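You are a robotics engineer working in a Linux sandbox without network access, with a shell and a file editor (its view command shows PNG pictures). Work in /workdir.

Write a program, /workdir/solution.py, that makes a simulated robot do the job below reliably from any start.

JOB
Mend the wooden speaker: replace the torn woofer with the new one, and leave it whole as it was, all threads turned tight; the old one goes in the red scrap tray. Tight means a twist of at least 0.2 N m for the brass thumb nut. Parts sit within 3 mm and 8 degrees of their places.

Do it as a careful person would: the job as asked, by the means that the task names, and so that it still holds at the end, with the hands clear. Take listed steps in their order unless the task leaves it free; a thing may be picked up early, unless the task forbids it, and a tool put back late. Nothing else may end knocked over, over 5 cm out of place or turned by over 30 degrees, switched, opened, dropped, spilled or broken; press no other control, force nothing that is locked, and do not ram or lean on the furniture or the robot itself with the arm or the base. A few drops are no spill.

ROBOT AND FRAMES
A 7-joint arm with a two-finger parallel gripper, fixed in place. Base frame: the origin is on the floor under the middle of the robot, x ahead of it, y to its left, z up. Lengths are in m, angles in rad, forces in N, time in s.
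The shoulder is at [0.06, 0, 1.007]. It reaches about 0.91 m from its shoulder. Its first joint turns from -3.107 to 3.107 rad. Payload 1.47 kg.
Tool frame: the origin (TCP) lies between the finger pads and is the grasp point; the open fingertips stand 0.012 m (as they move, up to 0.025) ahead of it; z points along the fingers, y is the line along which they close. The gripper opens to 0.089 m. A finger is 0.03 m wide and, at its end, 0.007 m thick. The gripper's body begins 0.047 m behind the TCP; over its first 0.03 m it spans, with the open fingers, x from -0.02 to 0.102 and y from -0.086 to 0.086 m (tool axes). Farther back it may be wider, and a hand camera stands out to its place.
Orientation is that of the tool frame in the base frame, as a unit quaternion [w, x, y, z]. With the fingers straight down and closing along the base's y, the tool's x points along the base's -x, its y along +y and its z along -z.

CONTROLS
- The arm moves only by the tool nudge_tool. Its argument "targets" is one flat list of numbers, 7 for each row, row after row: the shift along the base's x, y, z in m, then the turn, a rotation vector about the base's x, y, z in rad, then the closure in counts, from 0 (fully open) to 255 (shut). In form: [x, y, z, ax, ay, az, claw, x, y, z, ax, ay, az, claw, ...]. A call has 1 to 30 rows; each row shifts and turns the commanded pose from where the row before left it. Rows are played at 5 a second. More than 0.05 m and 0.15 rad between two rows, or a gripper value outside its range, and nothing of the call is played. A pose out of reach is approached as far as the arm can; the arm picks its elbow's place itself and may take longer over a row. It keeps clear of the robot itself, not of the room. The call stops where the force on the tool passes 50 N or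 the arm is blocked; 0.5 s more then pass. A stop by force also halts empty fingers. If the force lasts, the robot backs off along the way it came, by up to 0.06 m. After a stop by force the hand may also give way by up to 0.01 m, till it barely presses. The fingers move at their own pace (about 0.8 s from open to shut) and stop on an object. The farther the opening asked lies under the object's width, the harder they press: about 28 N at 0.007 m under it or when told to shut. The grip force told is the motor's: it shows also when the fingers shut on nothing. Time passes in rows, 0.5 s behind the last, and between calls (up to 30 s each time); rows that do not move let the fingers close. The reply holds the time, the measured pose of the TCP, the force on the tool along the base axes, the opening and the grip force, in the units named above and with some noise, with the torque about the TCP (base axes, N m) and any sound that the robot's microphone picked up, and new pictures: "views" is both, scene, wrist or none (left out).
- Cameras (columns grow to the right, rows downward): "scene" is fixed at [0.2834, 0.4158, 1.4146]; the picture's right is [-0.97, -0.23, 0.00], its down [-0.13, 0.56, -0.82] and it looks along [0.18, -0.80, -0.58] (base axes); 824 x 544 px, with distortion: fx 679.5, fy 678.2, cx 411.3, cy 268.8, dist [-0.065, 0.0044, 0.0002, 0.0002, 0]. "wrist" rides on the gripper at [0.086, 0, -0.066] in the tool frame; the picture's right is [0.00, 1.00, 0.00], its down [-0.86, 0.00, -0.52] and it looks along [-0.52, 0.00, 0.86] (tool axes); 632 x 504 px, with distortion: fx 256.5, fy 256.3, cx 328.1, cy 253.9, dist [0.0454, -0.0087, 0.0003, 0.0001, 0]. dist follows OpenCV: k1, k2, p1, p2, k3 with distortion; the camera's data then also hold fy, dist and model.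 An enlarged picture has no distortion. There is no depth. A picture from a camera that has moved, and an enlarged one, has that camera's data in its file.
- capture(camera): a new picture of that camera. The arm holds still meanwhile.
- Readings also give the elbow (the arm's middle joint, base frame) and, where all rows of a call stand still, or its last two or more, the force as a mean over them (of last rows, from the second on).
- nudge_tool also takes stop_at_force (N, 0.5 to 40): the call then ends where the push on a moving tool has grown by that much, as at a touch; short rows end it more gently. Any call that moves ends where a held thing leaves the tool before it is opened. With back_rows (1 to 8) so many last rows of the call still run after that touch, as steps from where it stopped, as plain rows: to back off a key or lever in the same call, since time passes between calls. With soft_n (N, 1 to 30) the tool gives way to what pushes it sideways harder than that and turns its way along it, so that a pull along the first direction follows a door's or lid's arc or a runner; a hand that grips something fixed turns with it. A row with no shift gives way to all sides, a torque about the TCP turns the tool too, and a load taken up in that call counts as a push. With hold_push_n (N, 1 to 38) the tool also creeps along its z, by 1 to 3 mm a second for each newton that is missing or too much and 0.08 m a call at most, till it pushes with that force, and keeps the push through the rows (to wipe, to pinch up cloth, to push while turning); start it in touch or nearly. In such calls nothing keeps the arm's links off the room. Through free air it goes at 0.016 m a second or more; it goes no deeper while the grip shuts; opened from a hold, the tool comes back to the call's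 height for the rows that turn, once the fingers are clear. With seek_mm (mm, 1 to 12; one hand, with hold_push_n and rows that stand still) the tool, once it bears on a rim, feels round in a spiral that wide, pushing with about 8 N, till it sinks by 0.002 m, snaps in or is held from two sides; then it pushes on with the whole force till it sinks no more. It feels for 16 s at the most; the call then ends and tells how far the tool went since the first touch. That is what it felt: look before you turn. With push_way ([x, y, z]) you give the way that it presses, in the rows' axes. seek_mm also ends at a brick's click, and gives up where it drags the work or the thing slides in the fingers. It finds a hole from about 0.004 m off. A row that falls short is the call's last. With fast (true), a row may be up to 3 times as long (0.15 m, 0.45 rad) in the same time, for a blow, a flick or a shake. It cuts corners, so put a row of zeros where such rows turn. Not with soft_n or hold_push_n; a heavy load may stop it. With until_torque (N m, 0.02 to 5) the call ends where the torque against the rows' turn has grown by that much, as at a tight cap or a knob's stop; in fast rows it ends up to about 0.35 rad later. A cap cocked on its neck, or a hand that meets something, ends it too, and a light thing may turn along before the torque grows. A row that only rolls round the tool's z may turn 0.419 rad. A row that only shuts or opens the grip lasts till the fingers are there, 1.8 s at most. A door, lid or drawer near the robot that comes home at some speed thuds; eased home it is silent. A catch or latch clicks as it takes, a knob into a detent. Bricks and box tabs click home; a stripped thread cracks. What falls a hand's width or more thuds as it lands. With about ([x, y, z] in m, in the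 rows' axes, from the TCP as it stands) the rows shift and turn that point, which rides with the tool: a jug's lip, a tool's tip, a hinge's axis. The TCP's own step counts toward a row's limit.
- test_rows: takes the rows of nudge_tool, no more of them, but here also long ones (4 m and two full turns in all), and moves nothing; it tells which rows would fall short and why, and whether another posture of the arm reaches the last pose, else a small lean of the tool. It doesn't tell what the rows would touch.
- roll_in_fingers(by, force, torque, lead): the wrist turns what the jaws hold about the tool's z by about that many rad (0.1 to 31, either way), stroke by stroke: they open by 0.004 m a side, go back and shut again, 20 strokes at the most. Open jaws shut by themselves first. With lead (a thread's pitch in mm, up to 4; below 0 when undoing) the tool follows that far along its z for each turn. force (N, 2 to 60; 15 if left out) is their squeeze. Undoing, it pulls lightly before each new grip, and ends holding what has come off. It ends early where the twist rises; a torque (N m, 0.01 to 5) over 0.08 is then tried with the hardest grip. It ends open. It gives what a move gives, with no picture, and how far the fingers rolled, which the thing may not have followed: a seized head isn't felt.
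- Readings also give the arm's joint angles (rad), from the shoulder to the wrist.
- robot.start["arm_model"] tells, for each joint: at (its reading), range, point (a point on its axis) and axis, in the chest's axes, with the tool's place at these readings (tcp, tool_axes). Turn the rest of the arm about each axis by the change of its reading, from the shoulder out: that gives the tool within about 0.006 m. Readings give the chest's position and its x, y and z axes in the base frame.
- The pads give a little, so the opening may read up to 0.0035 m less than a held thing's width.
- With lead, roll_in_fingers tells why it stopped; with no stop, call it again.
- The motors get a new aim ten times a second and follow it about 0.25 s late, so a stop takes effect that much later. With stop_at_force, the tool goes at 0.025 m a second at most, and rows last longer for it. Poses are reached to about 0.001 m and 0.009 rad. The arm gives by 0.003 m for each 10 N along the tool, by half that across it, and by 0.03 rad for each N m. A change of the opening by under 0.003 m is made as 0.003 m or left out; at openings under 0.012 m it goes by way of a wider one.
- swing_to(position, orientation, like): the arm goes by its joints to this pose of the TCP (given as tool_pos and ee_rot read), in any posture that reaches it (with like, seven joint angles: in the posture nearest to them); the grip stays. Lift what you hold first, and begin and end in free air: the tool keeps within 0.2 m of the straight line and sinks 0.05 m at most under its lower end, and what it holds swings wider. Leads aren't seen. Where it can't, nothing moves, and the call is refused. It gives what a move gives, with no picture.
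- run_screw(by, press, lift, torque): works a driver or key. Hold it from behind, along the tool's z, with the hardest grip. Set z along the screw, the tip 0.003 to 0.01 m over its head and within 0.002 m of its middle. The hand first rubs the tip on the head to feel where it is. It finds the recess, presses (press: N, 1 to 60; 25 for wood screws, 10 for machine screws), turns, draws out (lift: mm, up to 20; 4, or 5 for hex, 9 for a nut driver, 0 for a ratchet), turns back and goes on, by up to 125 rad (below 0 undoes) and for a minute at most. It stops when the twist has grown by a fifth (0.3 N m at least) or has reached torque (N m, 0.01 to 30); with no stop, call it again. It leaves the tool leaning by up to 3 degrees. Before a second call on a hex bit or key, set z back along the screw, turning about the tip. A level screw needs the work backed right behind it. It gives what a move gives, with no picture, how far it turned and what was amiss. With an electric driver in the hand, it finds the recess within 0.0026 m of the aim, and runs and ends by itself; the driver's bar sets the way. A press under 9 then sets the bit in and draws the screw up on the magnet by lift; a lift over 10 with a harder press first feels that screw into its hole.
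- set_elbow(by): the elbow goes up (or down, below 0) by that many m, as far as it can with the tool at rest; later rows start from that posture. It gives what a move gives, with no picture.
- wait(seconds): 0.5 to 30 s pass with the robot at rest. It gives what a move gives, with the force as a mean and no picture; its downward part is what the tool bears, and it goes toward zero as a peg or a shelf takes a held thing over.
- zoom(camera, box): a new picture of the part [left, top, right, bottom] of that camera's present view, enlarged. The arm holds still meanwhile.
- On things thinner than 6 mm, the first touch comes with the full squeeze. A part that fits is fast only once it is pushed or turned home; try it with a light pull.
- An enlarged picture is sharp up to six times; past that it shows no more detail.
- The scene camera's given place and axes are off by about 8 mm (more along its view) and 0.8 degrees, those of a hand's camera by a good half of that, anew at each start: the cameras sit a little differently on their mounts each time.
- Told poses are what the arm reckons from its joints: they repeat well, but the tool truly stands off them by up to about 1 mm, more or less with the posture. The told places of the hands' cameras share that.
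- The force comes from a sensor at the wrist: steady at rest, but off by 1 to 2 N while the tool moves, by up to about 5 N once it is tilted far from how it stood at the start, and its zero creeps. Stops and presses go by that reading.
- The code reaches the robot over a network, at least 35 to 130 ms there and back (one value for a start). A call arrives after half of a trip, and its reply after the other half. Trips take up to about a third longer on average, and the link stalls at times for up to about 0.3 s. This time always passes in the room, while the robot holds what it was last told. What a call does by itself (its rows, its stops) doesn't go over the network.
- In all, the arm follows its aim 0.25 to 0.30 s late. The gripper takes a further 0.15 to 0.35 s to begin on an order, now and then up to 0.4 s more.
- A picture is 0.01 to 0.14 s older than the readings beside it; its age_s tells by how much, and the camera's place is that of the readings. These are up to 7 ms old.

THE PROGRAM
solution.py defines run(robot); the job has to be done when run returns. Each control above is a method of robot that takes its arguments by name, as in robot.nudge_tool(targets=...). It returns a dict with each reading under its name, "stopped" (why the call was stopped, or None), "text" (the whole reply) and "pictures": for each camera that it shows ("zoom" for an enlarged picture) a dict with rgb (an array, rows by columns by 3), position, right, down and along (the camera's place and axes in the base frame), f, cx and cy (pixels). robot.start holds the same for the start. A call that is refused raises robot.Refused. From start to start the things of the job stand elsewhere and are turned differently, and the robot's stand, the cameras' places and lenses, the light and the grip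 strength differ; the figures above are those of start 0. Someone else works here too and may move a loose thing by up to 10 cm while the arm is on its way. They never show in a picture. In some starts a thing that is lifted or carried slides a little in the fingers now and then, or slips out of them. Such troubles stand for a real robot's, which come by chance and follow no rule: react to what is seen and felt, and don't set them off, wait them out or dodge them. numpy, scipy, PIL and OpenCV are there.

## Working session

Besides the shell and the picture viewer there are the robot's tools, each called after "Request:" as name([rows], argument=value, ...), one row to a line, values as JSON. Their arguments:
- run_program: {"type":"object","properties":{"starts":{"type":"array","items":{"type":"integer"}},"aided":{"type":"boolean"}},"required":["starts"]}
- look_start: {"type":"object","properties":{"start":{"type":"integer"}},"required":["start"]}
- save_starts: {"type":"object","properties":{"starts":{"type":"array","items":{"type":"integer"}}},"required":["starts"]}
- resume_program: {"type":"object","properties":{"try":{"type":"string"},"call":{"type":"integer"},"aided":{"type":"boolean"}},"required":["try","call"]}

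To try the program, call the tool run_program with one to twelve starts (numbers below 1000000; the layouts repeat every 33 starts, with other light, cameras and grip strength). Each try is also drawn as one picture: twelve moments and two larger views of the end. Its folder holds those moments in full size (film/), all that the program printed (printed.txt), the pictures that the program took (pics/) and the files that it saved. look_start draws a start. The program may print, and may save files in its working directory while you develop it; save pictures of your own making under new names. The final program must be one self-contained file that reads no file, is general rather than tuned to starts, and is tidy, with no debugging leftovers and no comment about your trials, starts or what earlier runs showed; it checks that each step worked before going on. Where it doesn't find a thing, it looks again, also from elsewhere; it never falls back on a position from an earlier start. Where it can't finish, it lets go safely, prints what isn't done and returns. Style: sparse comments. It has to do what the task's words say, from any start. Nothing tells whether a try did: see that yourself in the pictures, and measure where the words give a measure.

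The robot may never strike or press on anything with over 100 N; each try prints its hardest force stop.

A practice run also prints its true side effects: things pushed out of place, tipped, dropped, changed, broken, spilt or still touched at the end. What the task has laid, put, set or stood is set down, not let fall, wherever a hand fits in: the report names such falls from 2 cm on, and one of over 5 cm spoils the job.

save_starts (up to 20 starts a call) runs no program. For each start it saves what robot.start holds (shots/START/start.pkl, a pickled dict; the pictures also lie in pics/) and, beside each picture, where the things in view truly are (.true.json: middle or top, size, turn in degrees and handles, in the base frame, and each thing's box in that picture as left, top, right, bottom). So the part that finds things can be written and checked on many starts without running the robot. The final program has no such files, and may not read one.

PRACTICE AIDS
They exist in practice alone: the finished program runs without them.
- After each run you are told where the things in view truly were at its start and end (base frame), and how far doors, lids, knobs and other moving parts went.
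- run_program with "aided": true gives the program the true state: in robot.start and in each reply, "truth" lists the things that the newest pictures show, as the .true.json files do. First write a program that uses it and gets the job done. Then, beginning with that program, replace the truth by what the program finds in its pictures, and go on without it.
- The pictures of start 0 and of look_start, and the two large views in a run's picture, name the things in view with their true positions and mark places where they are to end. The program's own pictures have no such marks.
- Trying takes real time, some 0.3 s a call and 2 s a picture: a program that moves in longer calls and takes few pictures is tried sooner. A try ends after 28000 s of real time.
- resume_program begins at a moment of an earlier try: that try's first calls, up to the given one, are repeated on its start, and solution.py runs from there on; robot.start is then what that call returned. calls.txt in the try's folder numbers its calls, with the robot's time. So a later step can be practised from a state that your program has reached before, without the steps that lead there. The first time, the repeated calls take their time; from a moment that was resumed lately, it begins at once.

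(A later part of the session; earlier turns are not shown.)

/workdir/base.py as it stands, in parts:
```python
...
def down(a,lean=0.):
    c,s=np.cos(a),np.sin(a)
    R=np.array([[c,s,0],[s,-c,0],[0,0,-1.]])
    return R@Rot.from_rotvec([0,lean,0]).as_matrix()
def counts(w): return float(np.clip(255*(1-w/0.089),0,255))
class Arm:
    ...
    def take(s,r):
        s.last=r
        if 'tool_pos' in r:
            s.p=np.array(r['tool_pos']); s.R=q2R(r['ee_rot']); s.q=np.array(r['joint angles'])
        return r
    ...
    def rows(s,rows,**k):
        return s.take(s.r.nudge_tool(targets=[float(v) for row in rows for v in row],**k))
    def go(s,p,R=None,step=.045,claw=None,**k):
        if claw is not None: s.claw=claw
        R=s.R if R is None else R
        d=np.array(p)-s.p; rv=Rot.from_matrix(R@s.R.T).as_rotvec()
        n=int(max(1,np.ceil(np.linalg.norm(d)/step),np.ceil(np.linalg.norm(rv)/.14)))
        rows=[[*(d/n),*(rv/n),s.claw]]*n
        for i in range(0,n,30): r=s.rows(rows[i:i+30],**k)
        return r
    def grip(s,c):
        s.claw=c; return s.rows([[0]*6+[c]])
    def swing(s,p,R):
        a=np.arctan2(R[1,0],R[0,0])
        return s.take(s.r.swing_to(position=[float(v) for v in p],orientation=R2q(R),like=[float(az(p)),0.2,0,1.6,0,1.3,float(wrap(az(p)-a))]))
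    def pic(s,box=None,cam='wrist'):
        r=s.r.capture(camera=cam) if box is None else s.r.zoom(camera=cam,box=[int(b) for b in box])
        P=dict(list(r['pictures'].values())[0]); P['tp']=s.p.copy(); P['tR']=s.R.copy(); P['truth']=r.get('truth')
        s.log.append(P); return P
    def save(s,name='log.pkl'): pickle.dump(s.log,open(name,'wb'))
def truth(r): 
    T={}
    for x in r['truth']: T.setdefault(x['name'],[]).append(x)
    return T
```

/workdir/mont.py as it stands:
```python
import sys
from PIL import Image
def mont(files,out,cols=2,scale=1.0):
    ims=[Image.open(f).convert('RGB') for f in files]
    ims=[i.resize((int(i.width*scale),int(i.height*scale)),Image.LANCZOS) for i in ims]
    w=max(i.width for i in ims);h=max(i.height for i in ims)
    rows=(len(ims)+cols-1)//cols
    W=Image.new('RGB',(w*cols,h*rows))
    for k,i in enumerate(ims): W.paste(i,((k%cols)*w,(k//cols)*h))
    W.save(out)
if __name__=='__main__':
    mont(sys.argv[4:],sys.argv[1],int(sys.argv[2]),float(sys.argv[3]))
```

View /workdir/m.png

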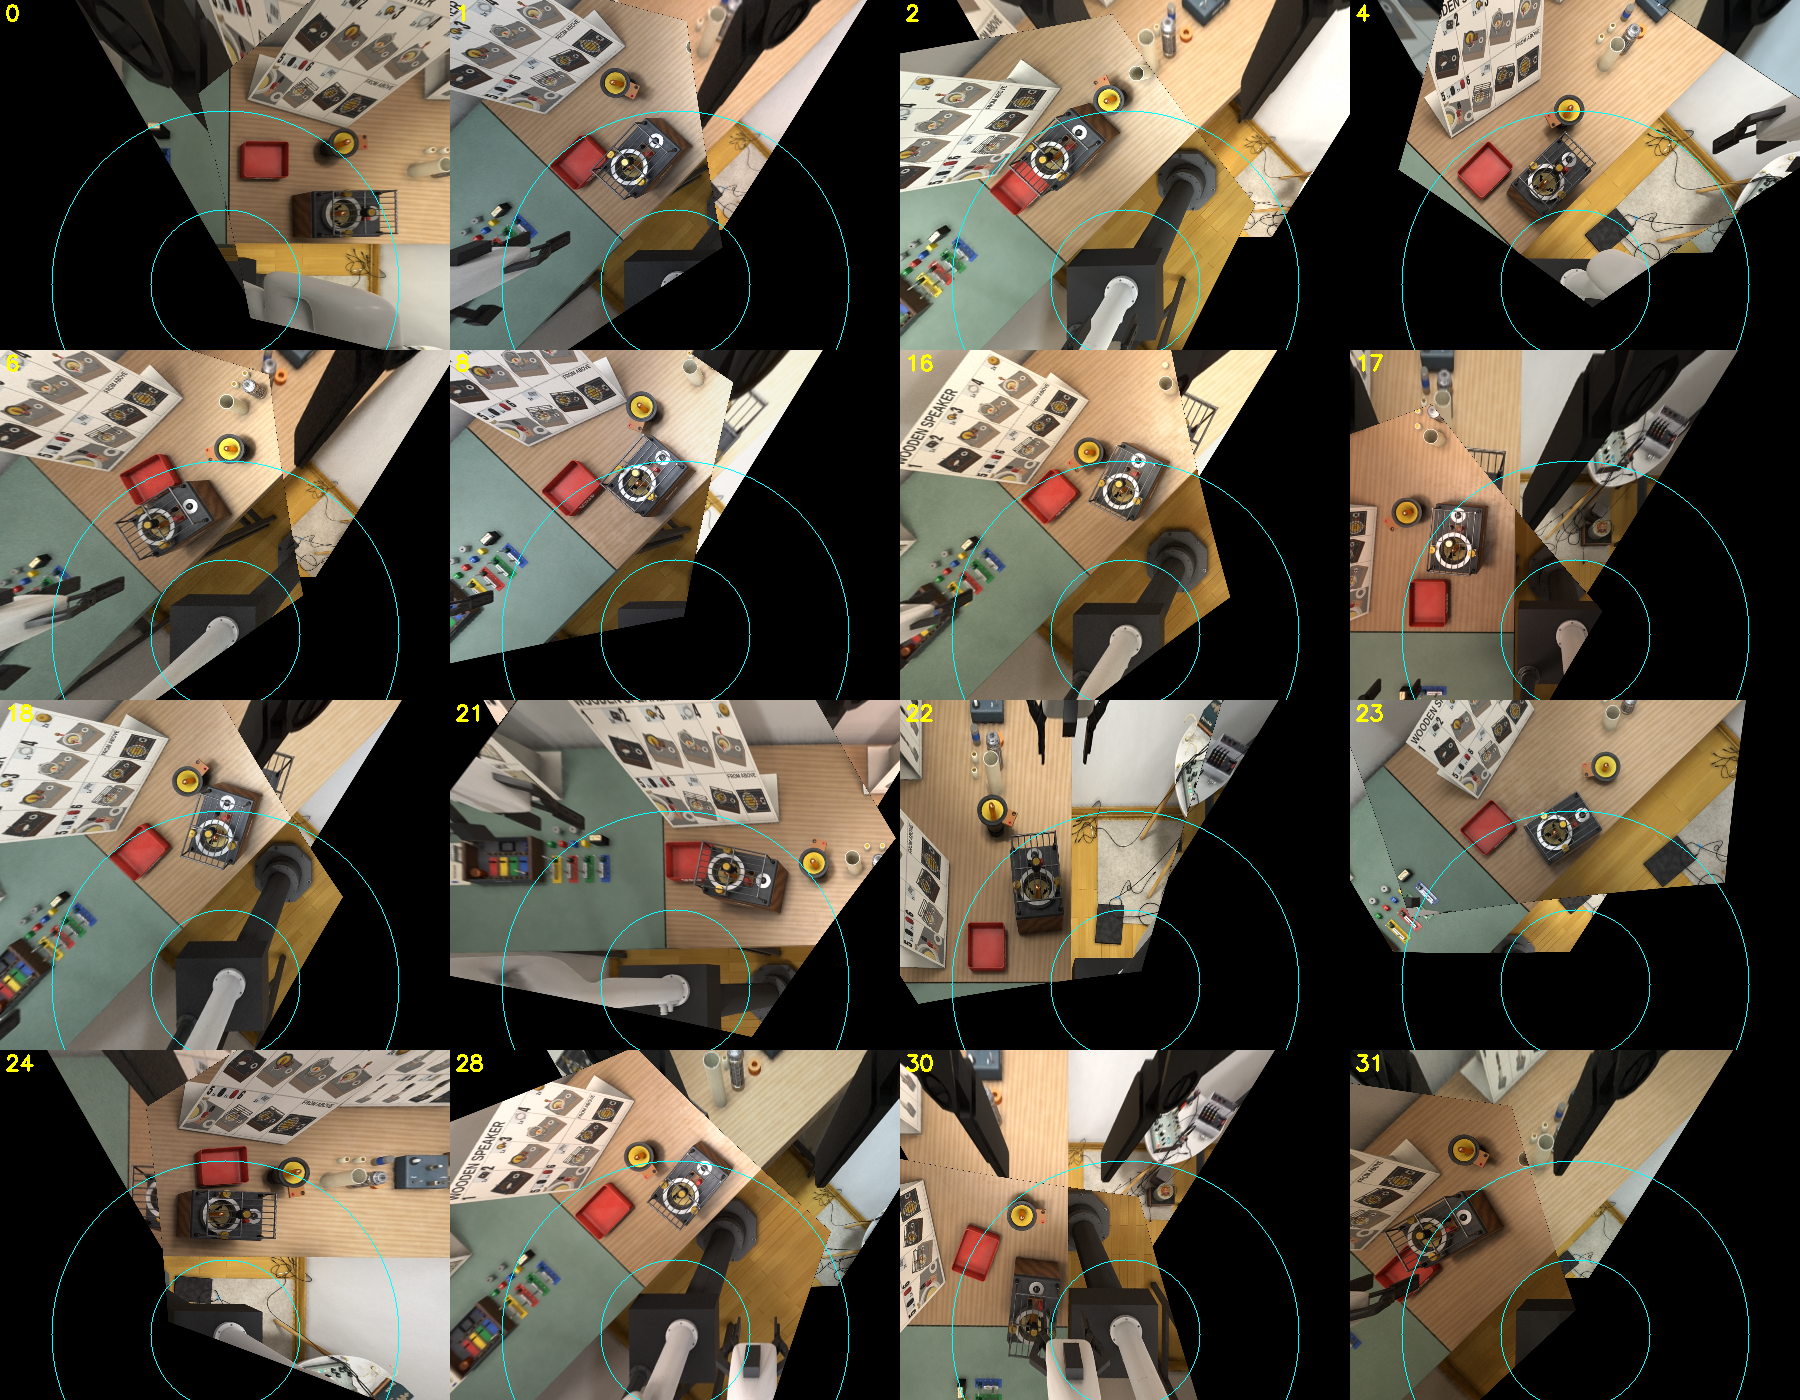

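```bash
cd /workdir; cat >> base.py <<'EOF'
def brief(r,keys=('tool_pos','ee_rot','joint angles','elbow','chest','joints allow','t:','ft_force','torque:','gripper_width','finger_force')):
    return ' | '.join(l for l in r['text'].split('\n') if not l.startswith(keys))
def sh(A,tag):
    r=A.last
    print(tag,'t',r['t'],'p',r['tool_pos'],'w',r['gripper_width'],'ff',r['finger_force'],'F',r['ft_force'],'T',r['torque'],'stop',r['stopped'],brief(r))
def Rz(a): return Rot.from_rotvec([0,0,a]).as_matrix()
def tr(A,*names):
    P=A.pic(); T=truth(P)
    for n in names:
        for x in T.get(n,[]): print('   ',n,x['centre'],x['yaw'],x['tilt'],x['foot_top_z'])
    return T
EOF
cat > body.py <<'EOF'
def run(robot):
    A=Arm(robot); T=truth(robot.start)
    c=np.array(T['speaker cabinet'][0]['centre']); yaw=np.radians(T['speaker cabinet'][0]['yaw'])
    A.swing([c[0],c[1],.97],down(yaw)); A.grip(counts(.045)); sh(A,'over')
    A.go([c[0],c[1],.891],step=.02,stop_at_force=5); sh(A,'down'); A.pic(); A.pic([220,220,430,390])
    A.grip(255); sh(A,'grip'); A.pic([220,220,430,390])
    for i in range(8):
        A.rows([[0,0,.0015,0,0,0,255]]); sh(A,'lift')
    A.go(A.p+[0,0,.06]); sh(A,'up'); tr(A,'wire guard','speaker cabinet'); A.pic([250,250,550,480],'scene')
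    A.take(robot.wait(seconds=1)); sh(A,'wait')
    A.go([.33,.47,.96],down(np.radians(45))); sh(A,'park')
    A.go([.33,.47,.83]); A.go([.33,.47,.79],step=.003,stop_at_force=3); sh(A,'touch')
    A.grip(counts(.05)); sh(A,'open'); A.go(A.p+[0,0,.15]); tr(A,'wire guard')
    for k,a in enumerate((0,np.pi/2,-np.pi/2,np.pi)):
        a=yaw+a
        A.swing([c[0],c[1],.95],down(a)); A.grip(0)
        A.pic(); A.pic([170,110,490,365])
    p=T['red terminal cap'][0]['centre']
    A.swing([p[0],p[1],.92],down(yaw)); A.grip(counts(.028)); A.pic([220,220,430,390])
    p=np.array(p)+Rz(yaw)@[.004,0,0]
    A.go([p[0],p[1],.856],step=.02,stop_at_force=5); sh(A,'down'); A.pic([220,220,430,390])
    A.grip(255); sh(A,'grip'); A.pic([220,220,430,390])
    for i in range(8):
        A.rows([[0,0,.001,0,0,0,255]]); sh(A,'lift')
    tr(A,'red terminal cap','speaker cabinet')
    A.save()
EOF
cat base.py body.py > solution.py
```

```text
(no output)
```

Request:
run_program(starts=[1], aided=true)

```text
start 1: the program ran to its end; ended at 75 s after 57 calls; force stops 0; side effects: sp cap red is still touched; picture: runs/005_start1/film.png
truly, at the start (base frame, m): speaker cabinet middle [0.594, 0.079, 0.796], turned -43.0 degrees; woofer middle [0.864, 0.179, 0.774], turned -115.0 degrees; clamp ring middle [0.568, 0.104, 0.832], turned -43.0 degrees; brass thumb nut middle [0.521, 0.053, 0.845], turned -43.0 degrees; brass thumb nut middle [0.615, 0.154, 0.845], turned -43.0 degrees; red terminal cap middle [0.613, 0.037, 0.836], turned -43.0 degrees; black terminal cap middle [0.637, 0.064, 0.836], turned -43.0 degrees; wire guard middle [0.594, 0.079, 0.852], turned -43.0 degrees; torn woofer middle [0.58, 0.092, 0.806], turned -43.0 degrees; scrap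 tray top [0.569, 0.364, 0.744], turned -45.0 degrees; red scrap tray middle [0.569, 0.364, 0.755], turned -45.0 degrees
truly, at the end (base frame, m): speaker cabinet middle [0.594, 0.079, 0.796], turned -43.0 degrees; woofer middle [0.864, 0.179, 0.774], turned -115.0 degrees; clamp ring middle [0.568, 0.104, 0.832], turned -43.0 degrees; brass thumb nut middle [0.521, 0.053, 0.845], turned -43.0 degrees; brass thumb nut middle [0.615, 0.154, 0.845], turned -43.0 degrees; red terminal cap middle [0.613, 0.037, 0.844], turned -43.0 degrees; black terminal cap middle [0.637, 0.064, 0.836], turned -43.0 degrees; wire guard middle [0.33, 0.47, 0.768], turned 47.0 degrees; torn woofer middle [0.58, 0.092, 0.806], turned -43.0 degrees; red scrap tray middle [0.569, 0.364, 0.755], turned -45.0 degrees; body sleeve middle [0.997, -0.106, 0.775], turned -45.0 degrees
.5943, 0.079, 0.9008] w 0.0296 ff 28.4 F [0.0, 0.1, -1.7] T [-0.01, 0.01, 0.0] stop None 
lift t 19.8 p [0.5946, 0.079, 0.9025] w 0.0296 ff 27.8 F [0.0, -0.1, -1.5] T [0.01, 0.0, -0.01] stop None 
up t 20.9 p [0.5932, 0.0787, 0.962] w 0.0296 ff 27.8 F [0.1, 0.0, -2.5] T [0.01, 0.02, -0.02] stop None 
    wire guard [0.594, 0.079, 0.922] -43.0 0 [0.894, 0.951]
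    speaker cabinet [0.594, 0.079, 0.796] -43.0 0 [0.74, 0.853]
wait t 23.0 p [0.5936, 0.0788, 0.9625] w 0.0296 ff 27.8 F [-0.1, -0.1, -1.5] T [0.02, 0.0, -0.01] stop None mean force: [-0.11, -0.09, -1.51]
park t 25.9 p [0.33, 0.4707, 0.9608] w 0.0296 ff 27.7 F [0.4, -0.2, -1.5] T [0.04, 0.05, 0.0] stop None 
touch t 29.5 p [0.3312, 0.4703, 0.8146] w 0.0296 ff 27.8 F [-0.4, -0.6, 0.6] T [-0.01, -0.12, -0.05] stop stopped in row 8: the force on the tool changed by as much as was asked; the commanded pose now lies on the row's line, as far along as the tool got stopped in row 8: the force on the tool changed by as much as was asked; the commanded pose now lies on the row's line, as far along as the tool got
open t 31.0 p [0.3308, 0.4702, 0.8146] w 0.0498 ff 0.0 F [0.1, -0.1, 0.2] T [0.02, 0.02, 0.0] stop None mean force: [0.08, 0.0, 0.16]
    wire guard [0.33, 0.47, 0.768] 47.0 0 [0.74, 0.797]
down t 63.4 p [0.6147, 0.0345, 0.856] w 0.0277 ff 0.1 F [0.0, -0.2, 0.1] T [0.04, 0.0, 0.01] stop None 
grip t 64.8 p [0.6157, 0.0344, 0.8564] w 0.016 ff 28.5 F [-0.7, -0.5, 0.7] T [0.02, -0.03, 0.0] stop None mean force: [-0.54, -0.35, 0.47]
lift t 66.7 p [0.6157, 0.0344, 0.8564] w 0.016 ff 27.9 F [1.1, -0.2, -2.5] T [0.04, -0.08, -0.01] stop None 
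lift t 68.4 p [0.6153, 0.0342, 0.858] w 0.016 ff 27.5 F [0.7, -0.2, 0.2] T [0.06, 0.01, -0.01] stop None heard: pop
lift t 70.2 p [0.6153, 0.0344, 0.859] w 0.016 ff 28.4 F [0.9, -0.2, 0.1] T [0.04, 0.01, 0.0] stop None 
lift t 71.0 p [0.6151, 0.0343, 0.8604] w 0.016 ff 27.6 F [-0.1, -0.1, 0.0] T [0.02, -0.01, -0.01] stop None 
lift t 71.9 p [0.6151, 0.0343, 0.8617] w 0.016 ff 27.9 F [0.1, -0.1, 0.0] T [0.01, 0.01, 0.01] stop None 
lift t 72.8 p [0.6154, 0.0343, 0.8627] w 0.016 ff 27.8 F [0.0, -0.2, 0.0] T [0.04, 0.01, 0.0] stop None 
lift t 73.7 p [0.6154, 0.0346, 0.8639] w 0.016 ff 28.2 F [0.0, -0.1, 0.0] T [0.02, 0.0, 0.0] stop None 
lift t 74.6 p [0.6155, 0.0342, 0.8647] w 0.016 ff 28.2 F [-0.1, -0.2, 0.1] T [0.04, -0.01, 0.0] stop None 
    red terminal cap [0.613, 0.037, 0.844] -43.0 0 [0.834, 0.854]
    speaker cabinet [0.594, 0.079, 0.796] -43.0 0 [0.74, 0.853]
```

```bash
cd /workdir; head -12 runs/005_start1/printed.txt | cut -c1-200; cd runs/005_start1/pics; ls *.png | tr '\n' ' ';  python3 /workdir/mont.py /workdir/m.png 3 1 $(ls *zoom.png | sed -n '2p;4,7p;10p')
```

```text
over t 6.3 p [0.594, 0.079, 0.9705] w 0.0448 ff 0.0 F [0.1, 0.1, -0.1] T [-0.01, 0.04, -0.01] stop None mean force: [0.01, 0.03, -0.09]
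down t 10.2 p [0.5939, 0.0788, 0.89] w 0.0448 ff 0.0 F [0.1, -0.2, 0.1] T [0.05, 0.0, 0.0] stop None 
grip t 12.3 p [0.5942, 0.0788, 0.8914] w 0.0296 ff 28.3 F [0.0, -0.3, 2.4] T [0.1, -0.03, 0.09] stop None mean force: [-0.2, -0.37, 1.77]
lift t 13.4 p [0.5942, 0.0788, 0.8914] w 0.0296 ff 27.7 F [0.2, -0.2, 0.9] T [0.04, 0.02, -0.01] stop None 
lift t 14.3 p [0.5942, 0.0788, 0.8914] w 0.0296 ff 27.7 F [2.2, 0.0, -4.4] T [0.11, -0.18, 0.0] stop None 
lift t 15.2 p [0.5942, 0.0788, 0.8914] w 0.0296 ff 28.3 F [2.0, 0.2, -7.0] T [0.11, 0.02, 0.17] stop None 
lift t 16.2 p [0.5946, 0.0789, 0.8964] w 0.0296 ff 28.1 F [-0.1, 0.1, -1.6] T [0.0, 0.0, -0.01] stop None heard: pop
lift t 17.1 p [0.5942, 0.079, 0.8978] w 0.0296 ff 28.2 F [0.1, 0.1, -1.6] T [0.0, 0.02, -0.02] stop None 
lift t 18.0 p [0.594, 0.0789, 0.8994] w 0.0296 ff 27.8 F [0.0, 0.0, -1.5] T [0.02, 0.02, -0.01] stop None 
lift t 18.9 p [0.5943, 0.079, 0.9008] w 0.0296 ff 28.4 F [0.0, 0.1, -1.7] T [-0.01, 0.01, 0.0] stop None 
lift t 19.8 p [0.5946, 0.079, 0.9025] w 0.0296 ff 27.8 F [0.0, -0.1, -1.5] T [0.01, 0.0, -0.01] stop None 
up t 20.9 p [0.5932, 0.0787, 0.962] w 0.0296 ff 27.8 F [0.1, 0.0, -2.5] T [0.01, 0.02, -0.02] stop None 
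000_scene.png 000_wrist.png 005_wrist.png 006_zoom.png 009_zoom.png 020_wrist.png 021_zoom.png 030_wrist.png 034_wrist.png 035_zoom.png 038_wrist.png 039_zoom.png 043_wrist.png 044_zoom.png 048_wrist.png 049_zoom.png 053_zoom.png 056_zoom.png 058_zoom.png 069_wrist.png 
```

View /workdir/m.png

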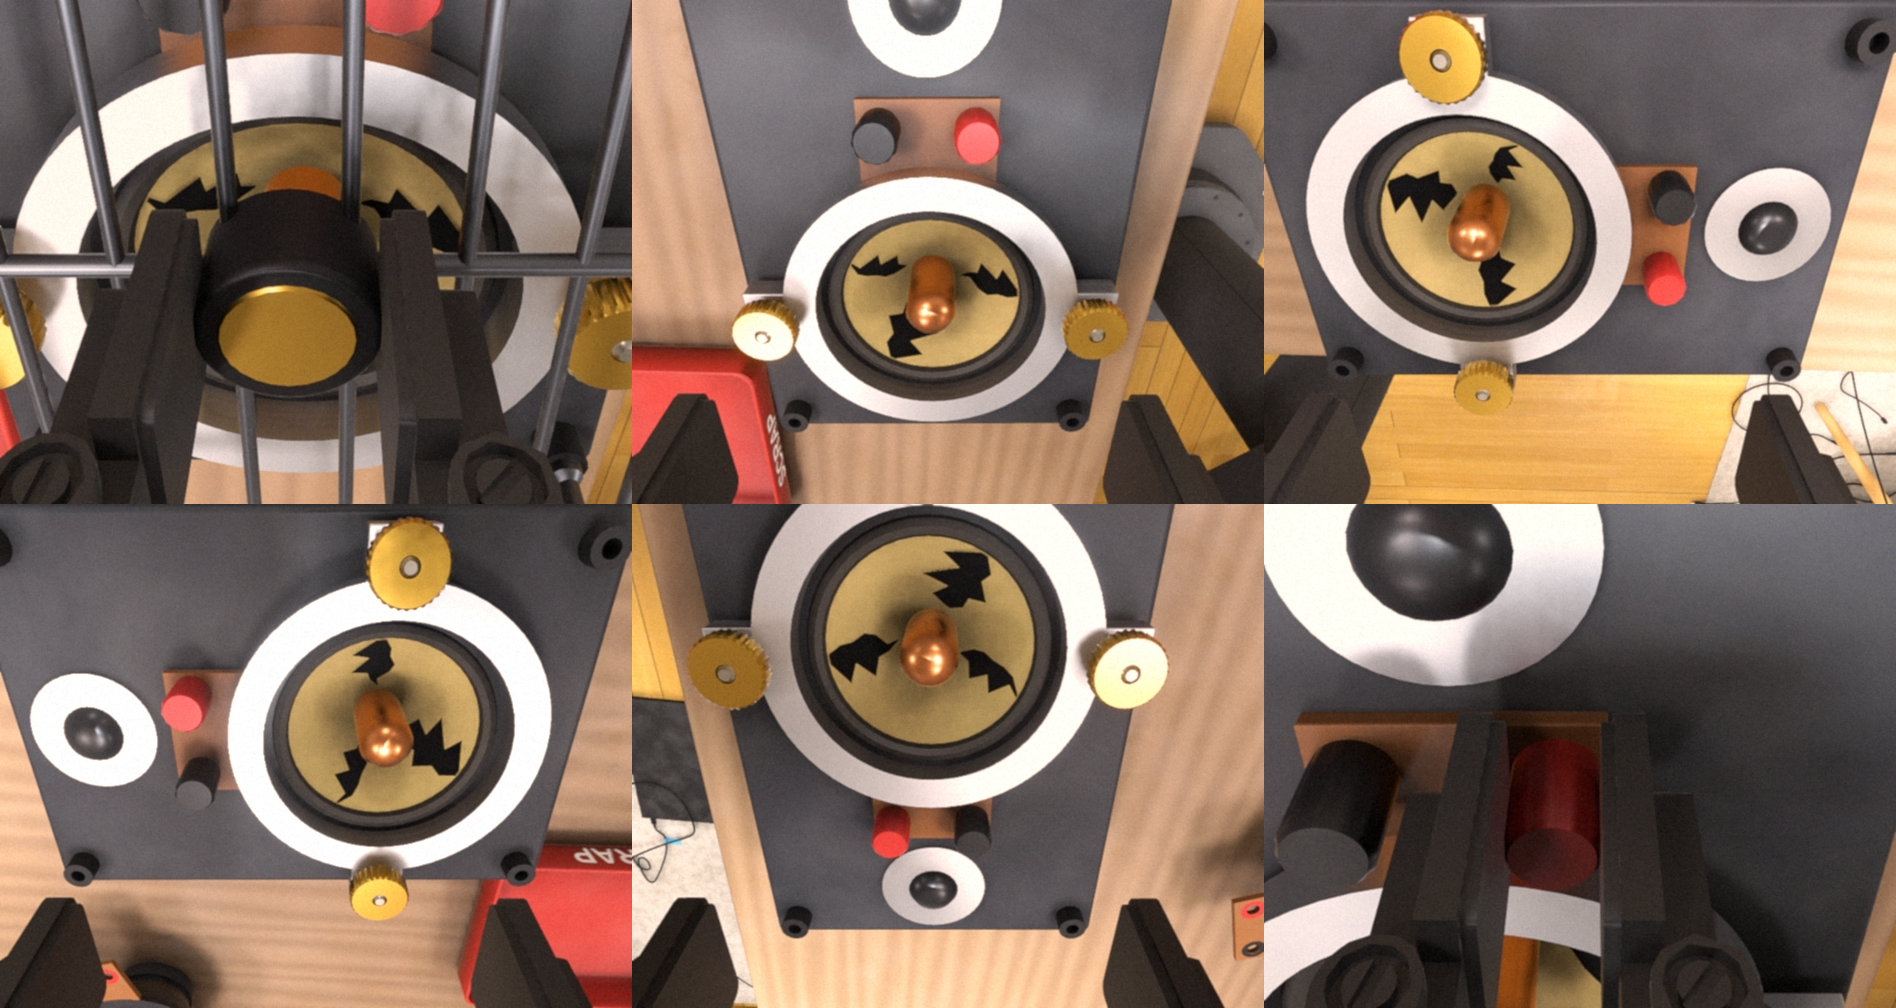

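```bash
cd /workdir; cat runs/005_start1/calls.txt | sed -n 1,30p | tr '\n' ';'; ls runs/005_start1/film; cd runs/005_start1/;  python3 /workdir/mont.py /workdir/m.png 2 1 pics/020_wrist.png pics/021_zoom.png pics/030_wrist.png film/04*
```

```text
1 4.6 s swing_to;2 6.3 s nudge_tool;3 10.2 s nudge_tool;4 10.3 s capture;5 10.4 s zoom;6 12.3 s nudge_tool;7 12.5 s zoom;8 13.4 s nudge_tool;9 14.3 s nudge_tool;10 15.2 s nudge_tool;11 16.2 s nudge_tool;12 17.1 s nudge_tool;13 18.0 s nudge_tool;14 18.9 s nudge_tool;15 19.8 s nudge_tool;16 20.9 s nudge_tool;17 21.0 s capture;18 21.2 s zoom;19 23.0 s wait;20 25.9 s nudge_tool;21 27.3 s nudge_tool;22 29.5 s nudge_tool;23 31.0 s nudge_tool;24 32.5 s nudge_tool;25 32.6 s capture;26 35.0 s swing_to;27 37.4 s nudge_tool;28 37.5 s capture;29 37.6 s zoom;30 40.2 s swing_to;00_0s.png
01_6s.png
02_12s.png
03_26s.png
04_31s.png
05_37s.png
06_46s.png
07_53s.png
08_58s.png
09_68s.png
10_74s.png
11_75s.png
```

View /workdir/m.png

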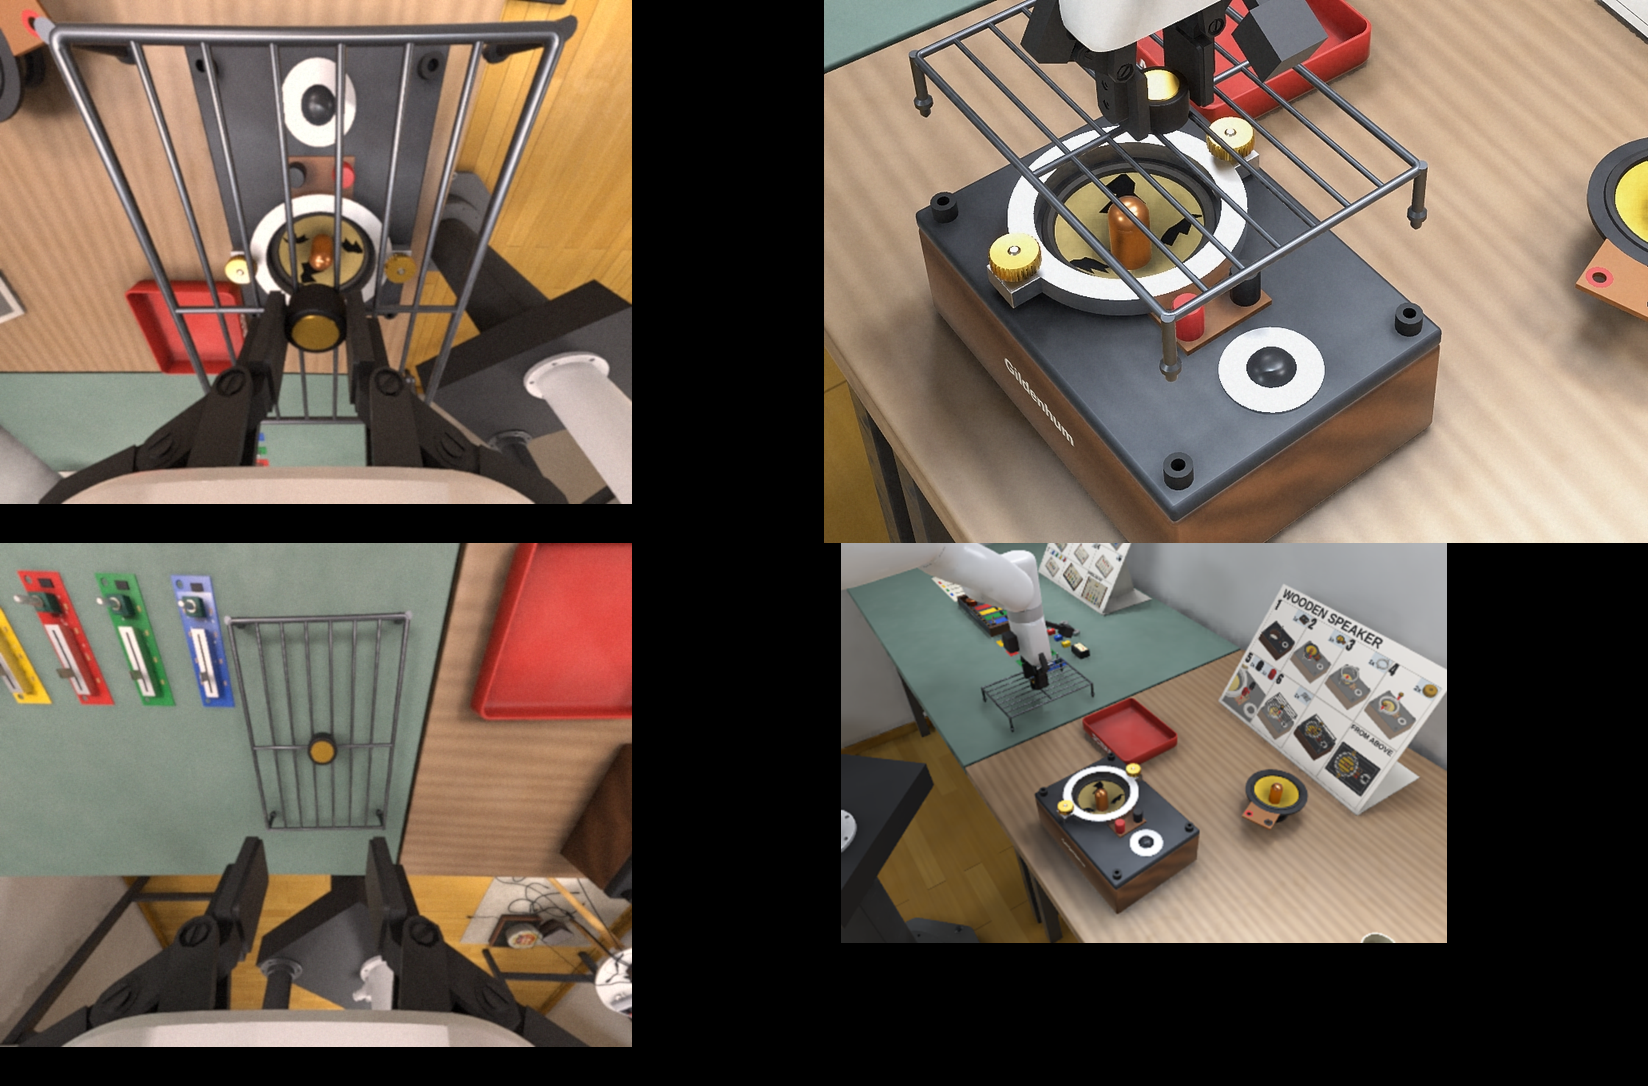

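```bash
cd /workdir; cat >> base.py <<'EOF'
def fine(A,p,R=None,n=3):
    A.go(p,R)
    for i in range(n):
        if np.linalg.norm(A.p-p)<.0003: break
        A.go(p,R)
def setdown(A,p,R,z0,z1,w,f=3):
    A.go([A.p[0],A.p[1],.93]); A.go([p[0],p[1],.93],R); A.go([p[0],p[1],z0]); A.go([p[0],p[1],z1],step=.002,stop_at_force=f); sh(A,'touch')
    A.grip(counts(w)); A.go(A.p+[0,0,.05])
C=np.array([.594,.079,0]); YAW=np.radians(-43)
def W(x,y,z): return C+Rz(YAW)@[x,y,0]+[0,0,z]
EOF
cat > body.py <<'EOF'
def run(robot):
    robot.start=robot.wait(seconds=.5)
    A=Arm(robot); A.claw=255
    R=down(YAW)
    setdown(A,[.47,.31],R,.778,.76,.03); tr(A,'red terminal cap')
    A.go([A.p[0],A.p[1],.93]); p=W(.043+.004,.018,.88); A.go(p+[0,0,.05]); fine(A,p,R); A.grip(counts(.028)); A.go(p-[0,0,.023],step=.01,stop_at_force=5); A.grip(255); sh(A,'grip')
    A.go(A.p+[0,0,.02],step=.003); sh(A,'pull'); A.go(A.p+[0,0,.03]);A.pic([220,170,430,340])
    setdown(A,[.43,.27],R,.778,.76,.03); tr(A,'black terminal cap')
    A.go([A.p[0],A.p[1],.93]); p=W(-.036,-.069,.89); A.go(p+[0,0,.04]); fine(A,p,R); A.grip(counts(.040)); A.pic([220,170,430,340])
    A.go(p-[0,0,.0245],step=.01,stop_at_force=5); sh(A,'down')
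    for i in range(6):
        A.take(robot.roll_in_fingers(by=-6.28,lead=-1,force=30)); sh(A,'roll'); print(A.q); tr(A,'brass thumb nut')
        if A.last['finger_force']>5: break
    A.pic([220,220,430,390])
    A.save()
EOF
cat base.py body.py > solution.py
```

```text
(no output)
```

Request:
resume_program(try="005_start1", call=56, aided=true)

```text
start 1: the program ran to its end; ended at 330 s after 49 calls; force stops 0; side effects: none; picture: runs/006_start1/film.png
truly, at the start (base frame, m): speaker cabinet middle [0.594, 0.079, 0.796], turned -43.0 degrees; woofer middle [0.864, 0.179, 0.774], turned -115.0 degrees; clamp ring middle [0.568, 0.104, 0.832], turned -43.0 degrees; brass thumb nut middle [0.521, 0.053, 0.845], turned -43.0 degrees; brass thumb nut middle [0.615, 0.154, 0.845], turned -43.0 degrees; red terminal cap middle [0.613, 0.037, 0.836], turned -43.0 degrees; black terminal cap middle [0.637, 0.064, 0.836], turned -43.0 degrees; wire guard middle [0.594, 0.079, 0.852], turned -43.0 degrees; torn woofer middle [0.58, 0.092, 0.806], turned -43.0 degrees; scrap tray top [0.569, 0.364, 0.744], turned -45.0 degrees; red scrap tray middle [0.569, 0.364, 0.755], turned -45.0 degrees
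truly, at the end (base frame, m): speaker cabinet middle [0.594, 0.079, 0.796], turned -43.0 degrees; woofer middle [0.864, 0.179, 0.774], turned -115.0 degrees; clamp ring middle [0.568, 0.103, 0.832], turned -43.0 degrees; brass thumb nut middle [0.521, 0.053, 0.851], turned -60.0 degrees; brass thumb nut middle [0.614, 0.154, 0.845], turned -43.0 degrees; wire guard middle [0.33, 0.47, 0.768], turned 47.0 degrees; torn woofer middle [0.58, 0.092, 0.806], turned -43.0 degrees; scrap tray top [0.569, 0.364, 0.744], turned -45.0 degrees; red scrap tray middle [0.569, 0.364, 0.755], turned -45.0 degrees
ine, as far along as the tool got stopped in row 6: the force on the tool changed by as much as was asked; the commanded pose now lies on the row's line, as far along as the tool got
    black terminal cap [0.428, 0.273, 0.749] -43.0 0 [0.74, 0.759]
down t 121.6 p [0.5209, 0.0527, 0.8653] w 0.0399 ff 0.0 F [0.1, -0.4, 0.2] T [0.05, 0.02, -0.01] stop None 
roll t 157.0 p [0.521, 0.0527, 0.8659] w 0.0391 ff 0.1 F [-0.1, -0.2, 0.2] T [0.04, 0.01, -0.02] stop None mean force: [-0.06, -0.21, 0.25] | fingers rolled: -6.283 | strokes: 4
[ 0.045  0.117  0.072  2.211 -0.019  0.815 -2.25 ]
    brass thumb nut [0.521, 0.053, 0.846] -61.0 0 [0.839, 0.853]
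    brass thumb nut [0.615, 0.154, 0.845] -43.0 0 [0.838, 0.852]
roll t 192.0 p [0.5203, 0.0531, 0.8666] w 0.038 ff 0.1 F [-0.1, -0.2, 0.3] T [0.04, -0.01, -0.01] stop None mean force: [-0.1, -0.26, 0.18] | fingers rolled: -6.283 | strokes: 3
[-0.007  0.112  0.124  2.218 -0.019  0.808 -2.248]
    brass thumb nut [0.521, 0.053, 0.847] -60.0 0 [0.84, 0.854]
    brass thumb nut [0.615, 0.154, 0.845] -43.0 0 [0.838, 0.852]
roll t 226.4 p [0.5211, 0.0523, 0.8675] w 0.038 ff 0.1 F [0.2, -0.1, 0.3] T [0.01, 0.04, -0.02] stop None mean force: [0.11, -0.03, 0.34] | fingers rolled: -6.283 | strokes: 3
[-0.035  0.115  0.148  2.211 -0.014  0.817 -2.251]
    brass thumb nut [0.521, 0.053, 0.848] -60.0 0 [0.841, 0.855]
    brass thumb nut [0.615, 0.154, 0.845] -43.0 0 [0.838, 0.852]
roll t 261.3 p [0.5212, 0.0521, 0.8684] w 0.038 ff 0.0 F [0.1, -0.2, 0.3] T [0.02, 0.02, -0.02] stop None mean force: [0.07, -0.12, 0.26] | fingers rolled: -6.283 | strokes: 3
[-0.051  0.117  0.166  2.206 -0.026  0.826 -2.241]
    brass thumb nut [0.521, 0.053, 0.849] -60.0 0 [0.842, 0.856]
    brass thumb nut [0.615, 0.154, 0.845] -43.0 0 [0.838, 0.852]
roll t 296.0 p [0.5211, 0.0522, 0.8692] w 0.038 ff 0.0 F [0.0, -0.3, 0.2] T [0.04, 0.02, -0.01] stop None mean force: [-0.04, -0.21, 0.22] | fingers rolled: -6.283 | strokes: 3
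[-0.056  0.112  0.173  2.21  -0.031  0.822 -2.231]
    brass thumb nut [0.521, 0.053, 0.85] -60.0 0 [0.843, 0.857]
    brass thumb nut [0.614, 0.154, 0.845] -43.0 0 [0.838, 0.852]
roll t 330.1 p [0.5207, 0.052, 0.8704] w 0.038 ff 0.1 F [0.1, -0.1, 0.3] T [0.01, 0.02, 0.0] stop None mean force: [0.16, -0.16, 0.21] | fingers rolled: -6.283 | strokes: 3
[-0.061  0.105  0.175  2.215 -0.024  0.817 -2.239]
    brass thumb nut [0.521, 0.053, 0.851] -60.0 0 [0.844, 0.858]
    brass thumb nut [0.614, 0.154, 0.845] -43.0 0 [0.838, 0.852]
```

```bash
cd /workdir; head -5 runs/006_start1/printed.txt | cut -c1-200; tail -3 runs/006_start1/calls.txt; cat > body.py <<'EOF'
def run(robot):
    robot.start=robot.wait(seconds=.5)
    A=Arm(robot); A.claw=counts(.038)
    R=down(YAW)
    for i in range(8):
        A.take(robot.roll_in_fingers(by=-6.28,lead=-1,force=30)); sh(A,'roll'); print(A.q); tr(A,'brass thumb nut')
        if A.last['finger_force']>5: break
    A.claw=255
    A.pic([220,220,430,390])
    A.go(A.p+[0,0,.03],step=.005); sh(A,'up');A.pic([220,220,430,390]); tr(A,'brass thumb nut'); A.pic([250,280,430,400],'scene')
    A.save()
EOF
cat base.py body.py > solution.py
```

```text
touch t 83.4 p [0.4708, 0.3106, 0.7704] w 0.016 ff 27.9 F [0.0, 0.0, 0.5] T [0.02, 0.0, -0.01] stop stopped in row 7: the force on the tool changed by as much as was asked; the commanded pose now lies
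    red terminal cap [0.468, 0.313, 0.749] -43.0 0 [0.74, 0.759]
grip t 97.5 p [0.6402, 0.0607, 0.8568] w 0.016 ff 27.8 F [-0.8, -0.6, 0.5] T [0.01, 0.02, -0.01] stop None mean force: [-0.49, -0.41, 0.38]
pull t 99.6 p [0.6403, 0.0606, 0.877] w 0.016 ff 27.8 F [0.2, -0.2, 0.1] T [0.03, 0.04, 0.0] stop None heard: pop
touch t 107.1 p [0.4306, 0.2697, 0.7704] w 0.016 ff 27.6 F [-0.1, -0.2, 0.7] T [0.04, -0.01, 0.0] stop stopped in row 6: the force on the tool changed by as much as was asked; the commanded pose now l
103 330.1 s roll_in_fingers
104 330.2 s capture
105 330.4 s zoom
```

Request:
resume_program(try="006_start1", call=105, aided=true)

```text
start 1: the program ran to its end; ended at 352 s after 8 calls; force stops 0; side effects: sp nut0 is still touched; picture: runs/007_start1/film.png
truly, at the start (base frame, m): speaker cabinet middle [0.594, 0.079, 0.796], turned -43.0 degrees; woofer middle [0.864, 0.179, 0.774], turned -115.0 degrees; clamp ring middle [0.568, 0.104, 0.832], turned -43.0 degrees; brass thumb nut middle [0.521, 0.053, 0.845], turned -43.0 degrees; brass thumb nut middle [0.615, 0.154, 0.845], turned -43.0 degrees; red terminal cap middle [0.613, 0.037, 0.836], turned -43.0 degrees; black terminal cap middle [0.637, 0.064, 0.836], turned -43.0 degrees; wire guard middle [0.594, 0.079, 0.852], turned -43.0 degrees; torn woofer middle [0.58, 0.092, 0.806], turned -43.0 degrees; scrap tray top [0.569, 0.364, 0.744], turned -45.0 degrees; red scrap tray middle [0.569, 0.364, 0.755], turned -45.0 degrees
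truly, at the end (base frame, m): speaker cabinet middle [0.594, 0.079, 0.796], turned -43.0 degrees; woofer middle [0.864, 0.179, 0.774], turned -115.0 degrees; clamp ring middle [0.568, 0.103, 0.832], turned -43.0 degrees; brass thumb nut middle [0.521, 0.052, 0.886], turned 150.0 degrees; brass thumb nut middle [0.614, 0.154, 0.845], turned -43.0 degrees; red terminal cap middle [0.468, 0.313, 0.749], turned -43.0 degrees; black terminal cap middle [0.428, 0.273, 0.749], turned -43.0 degrees; wire guard middle [0.33, 0.47, 0.768], turned 47.0 degrees; torn woofer middle [0.58, 0.092, 0.806], turned -43.0 degrees; scrap tray top [0.569, 0.364, 0.744], turned -45.0 degrees; red scrap tray middle [0.569, 0.364, 0.755], turned -45.0 degrees
roll t 349.4 p [0.5203, 0.0516, 0.875] w 0.0251 ff 28.0 F [0.1, -0.2, -0.1] T [0.02, 0.03, -0.01] stop it has come off its thread and is still held fingers rolled: -3.665 | strokes: 2 | stopped: it has come off its thread and is still held
[-0.086  0.093  0.199  2.217 -0.017  0.826 -2.772]
    brass thumb nut [0.521, 0.052, 0.856] 150.0 1 [0.849, 0.863]
    brass thumb nut [0.614, 0.154, 0.845] -43.0 0 [0.838, 0.852]
up t 351.8 p [0.5203, 0.0516, 0.9058] w 0.0251 ff 28.0 F [0.0, -0.1, -0.2] T [-0.01, 0.01, -0.03] stop None 
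    brass thumb nut [0.521, 0.052, 0.886] 150.0 1 [0.879, 0.894]
    brass thumb nut [0.614, 0.154, 0.845] -43.0 0 [0.838, 0.852]
```

```bash
cd /workdir; D=$(ls -d runs/* | tail -1); tail -3 $D/calls.txt; python3 mont.py m.png 3 1 $(ls $D/pics/*zoom.png | tail -3)
```

```text
111 351.9 s zoom
112 352.1 s capture
113 352.2 s zoom
```

View /workdir/m.png

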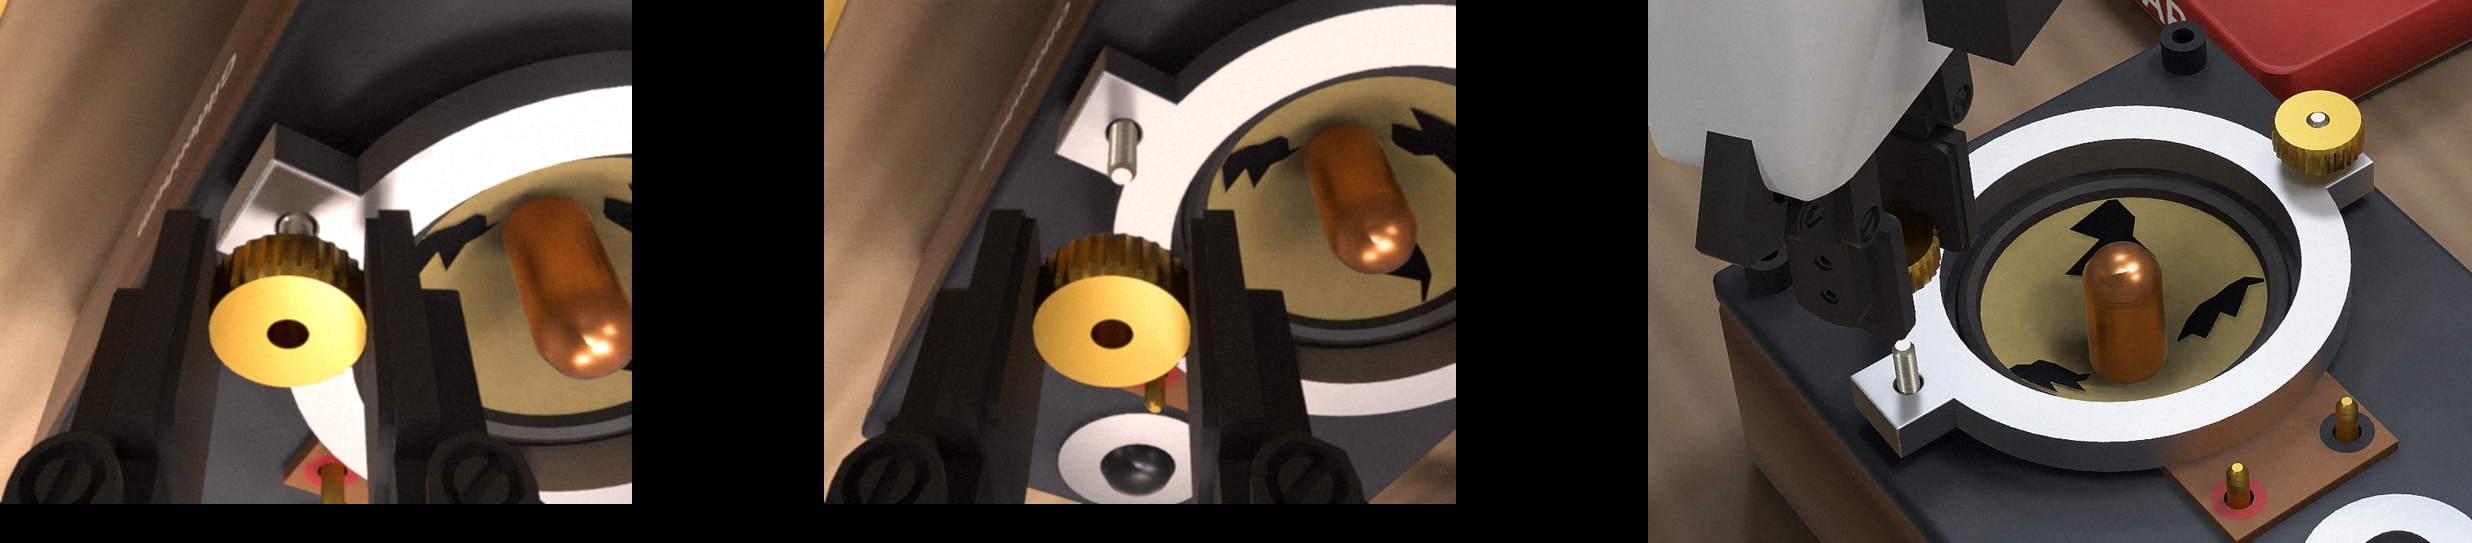

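```bash
cd /workdir
cat > body.py <<'EOF'
def run(robot):
    robot.start=robot.wait(seconds=.5)
    A=Arm(robot); A.claw=255
    R=down(YAW)
    A.go(A.p+[0,0,.03],down(YAW+np.pi)); 
    A.go(A.p,down(YAW+np.pi/2)); sh(A,'turned'); print(A.q)
    R=down(YAW+np.pi/2)
    setdown(A,[.40,.23],R,.778,.755,.04); tr(A,'brass thumb nut')
    A.go([A.p[0],A.p[1],.93]); p=W(-.036,.069,.89); p=np.array([.6146,.1541,.89]); A.go(p+[0,0,.04])
    d=2.7-A.q[6]; n=int(np.ceil(abs(d)/.4)); A.rows([[0,0,0,0,0,-d/n,A.claw]]*n)
    R=down(np.arctan2(A.R[1,0],A.R[0,0]))
    fine(A,p,R); A.grip(counts(.036))
    A.go(p-[0,0,.0245],step=.01,stop_at_force=5); sh(A,'down'); print(A.q)
    o=counts(.036)
    for i in range(6):
        A.grip(255); sh(A,'grip')
        if i<2:
          for k in range(3):
            A.rows([[0,0,.415/6283,0,0,.415,255]]*(5 if k==0 else 4)); sh(A,' turn'); print(A.q)
        else:
            A.rows([[0,0,.415/6283,0,0,.415,255]]*13); sh(A,' turn'); print(A.q)
        A.rows([[0]*6+[o]]+[[0,0,0,0,0,-.415,o]]*13); sh(A,' back'); print(A.q)
        tr(A,'brass thumb nut','speaker cabinet')
    A.claw=o
    A.take(robot.roll_in_fingers(by=-15,lead=-1,force=30)); sh(A,'roll'); print(A.q)
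    A.claw=255
    A.go(A.p+[0,0,.03],step=.005); sh(A,'up'); tr(A,'brass thumb nut')
    A.save()
EOF
cat base.py body.py > solution.py
```

```text
(no output)
```

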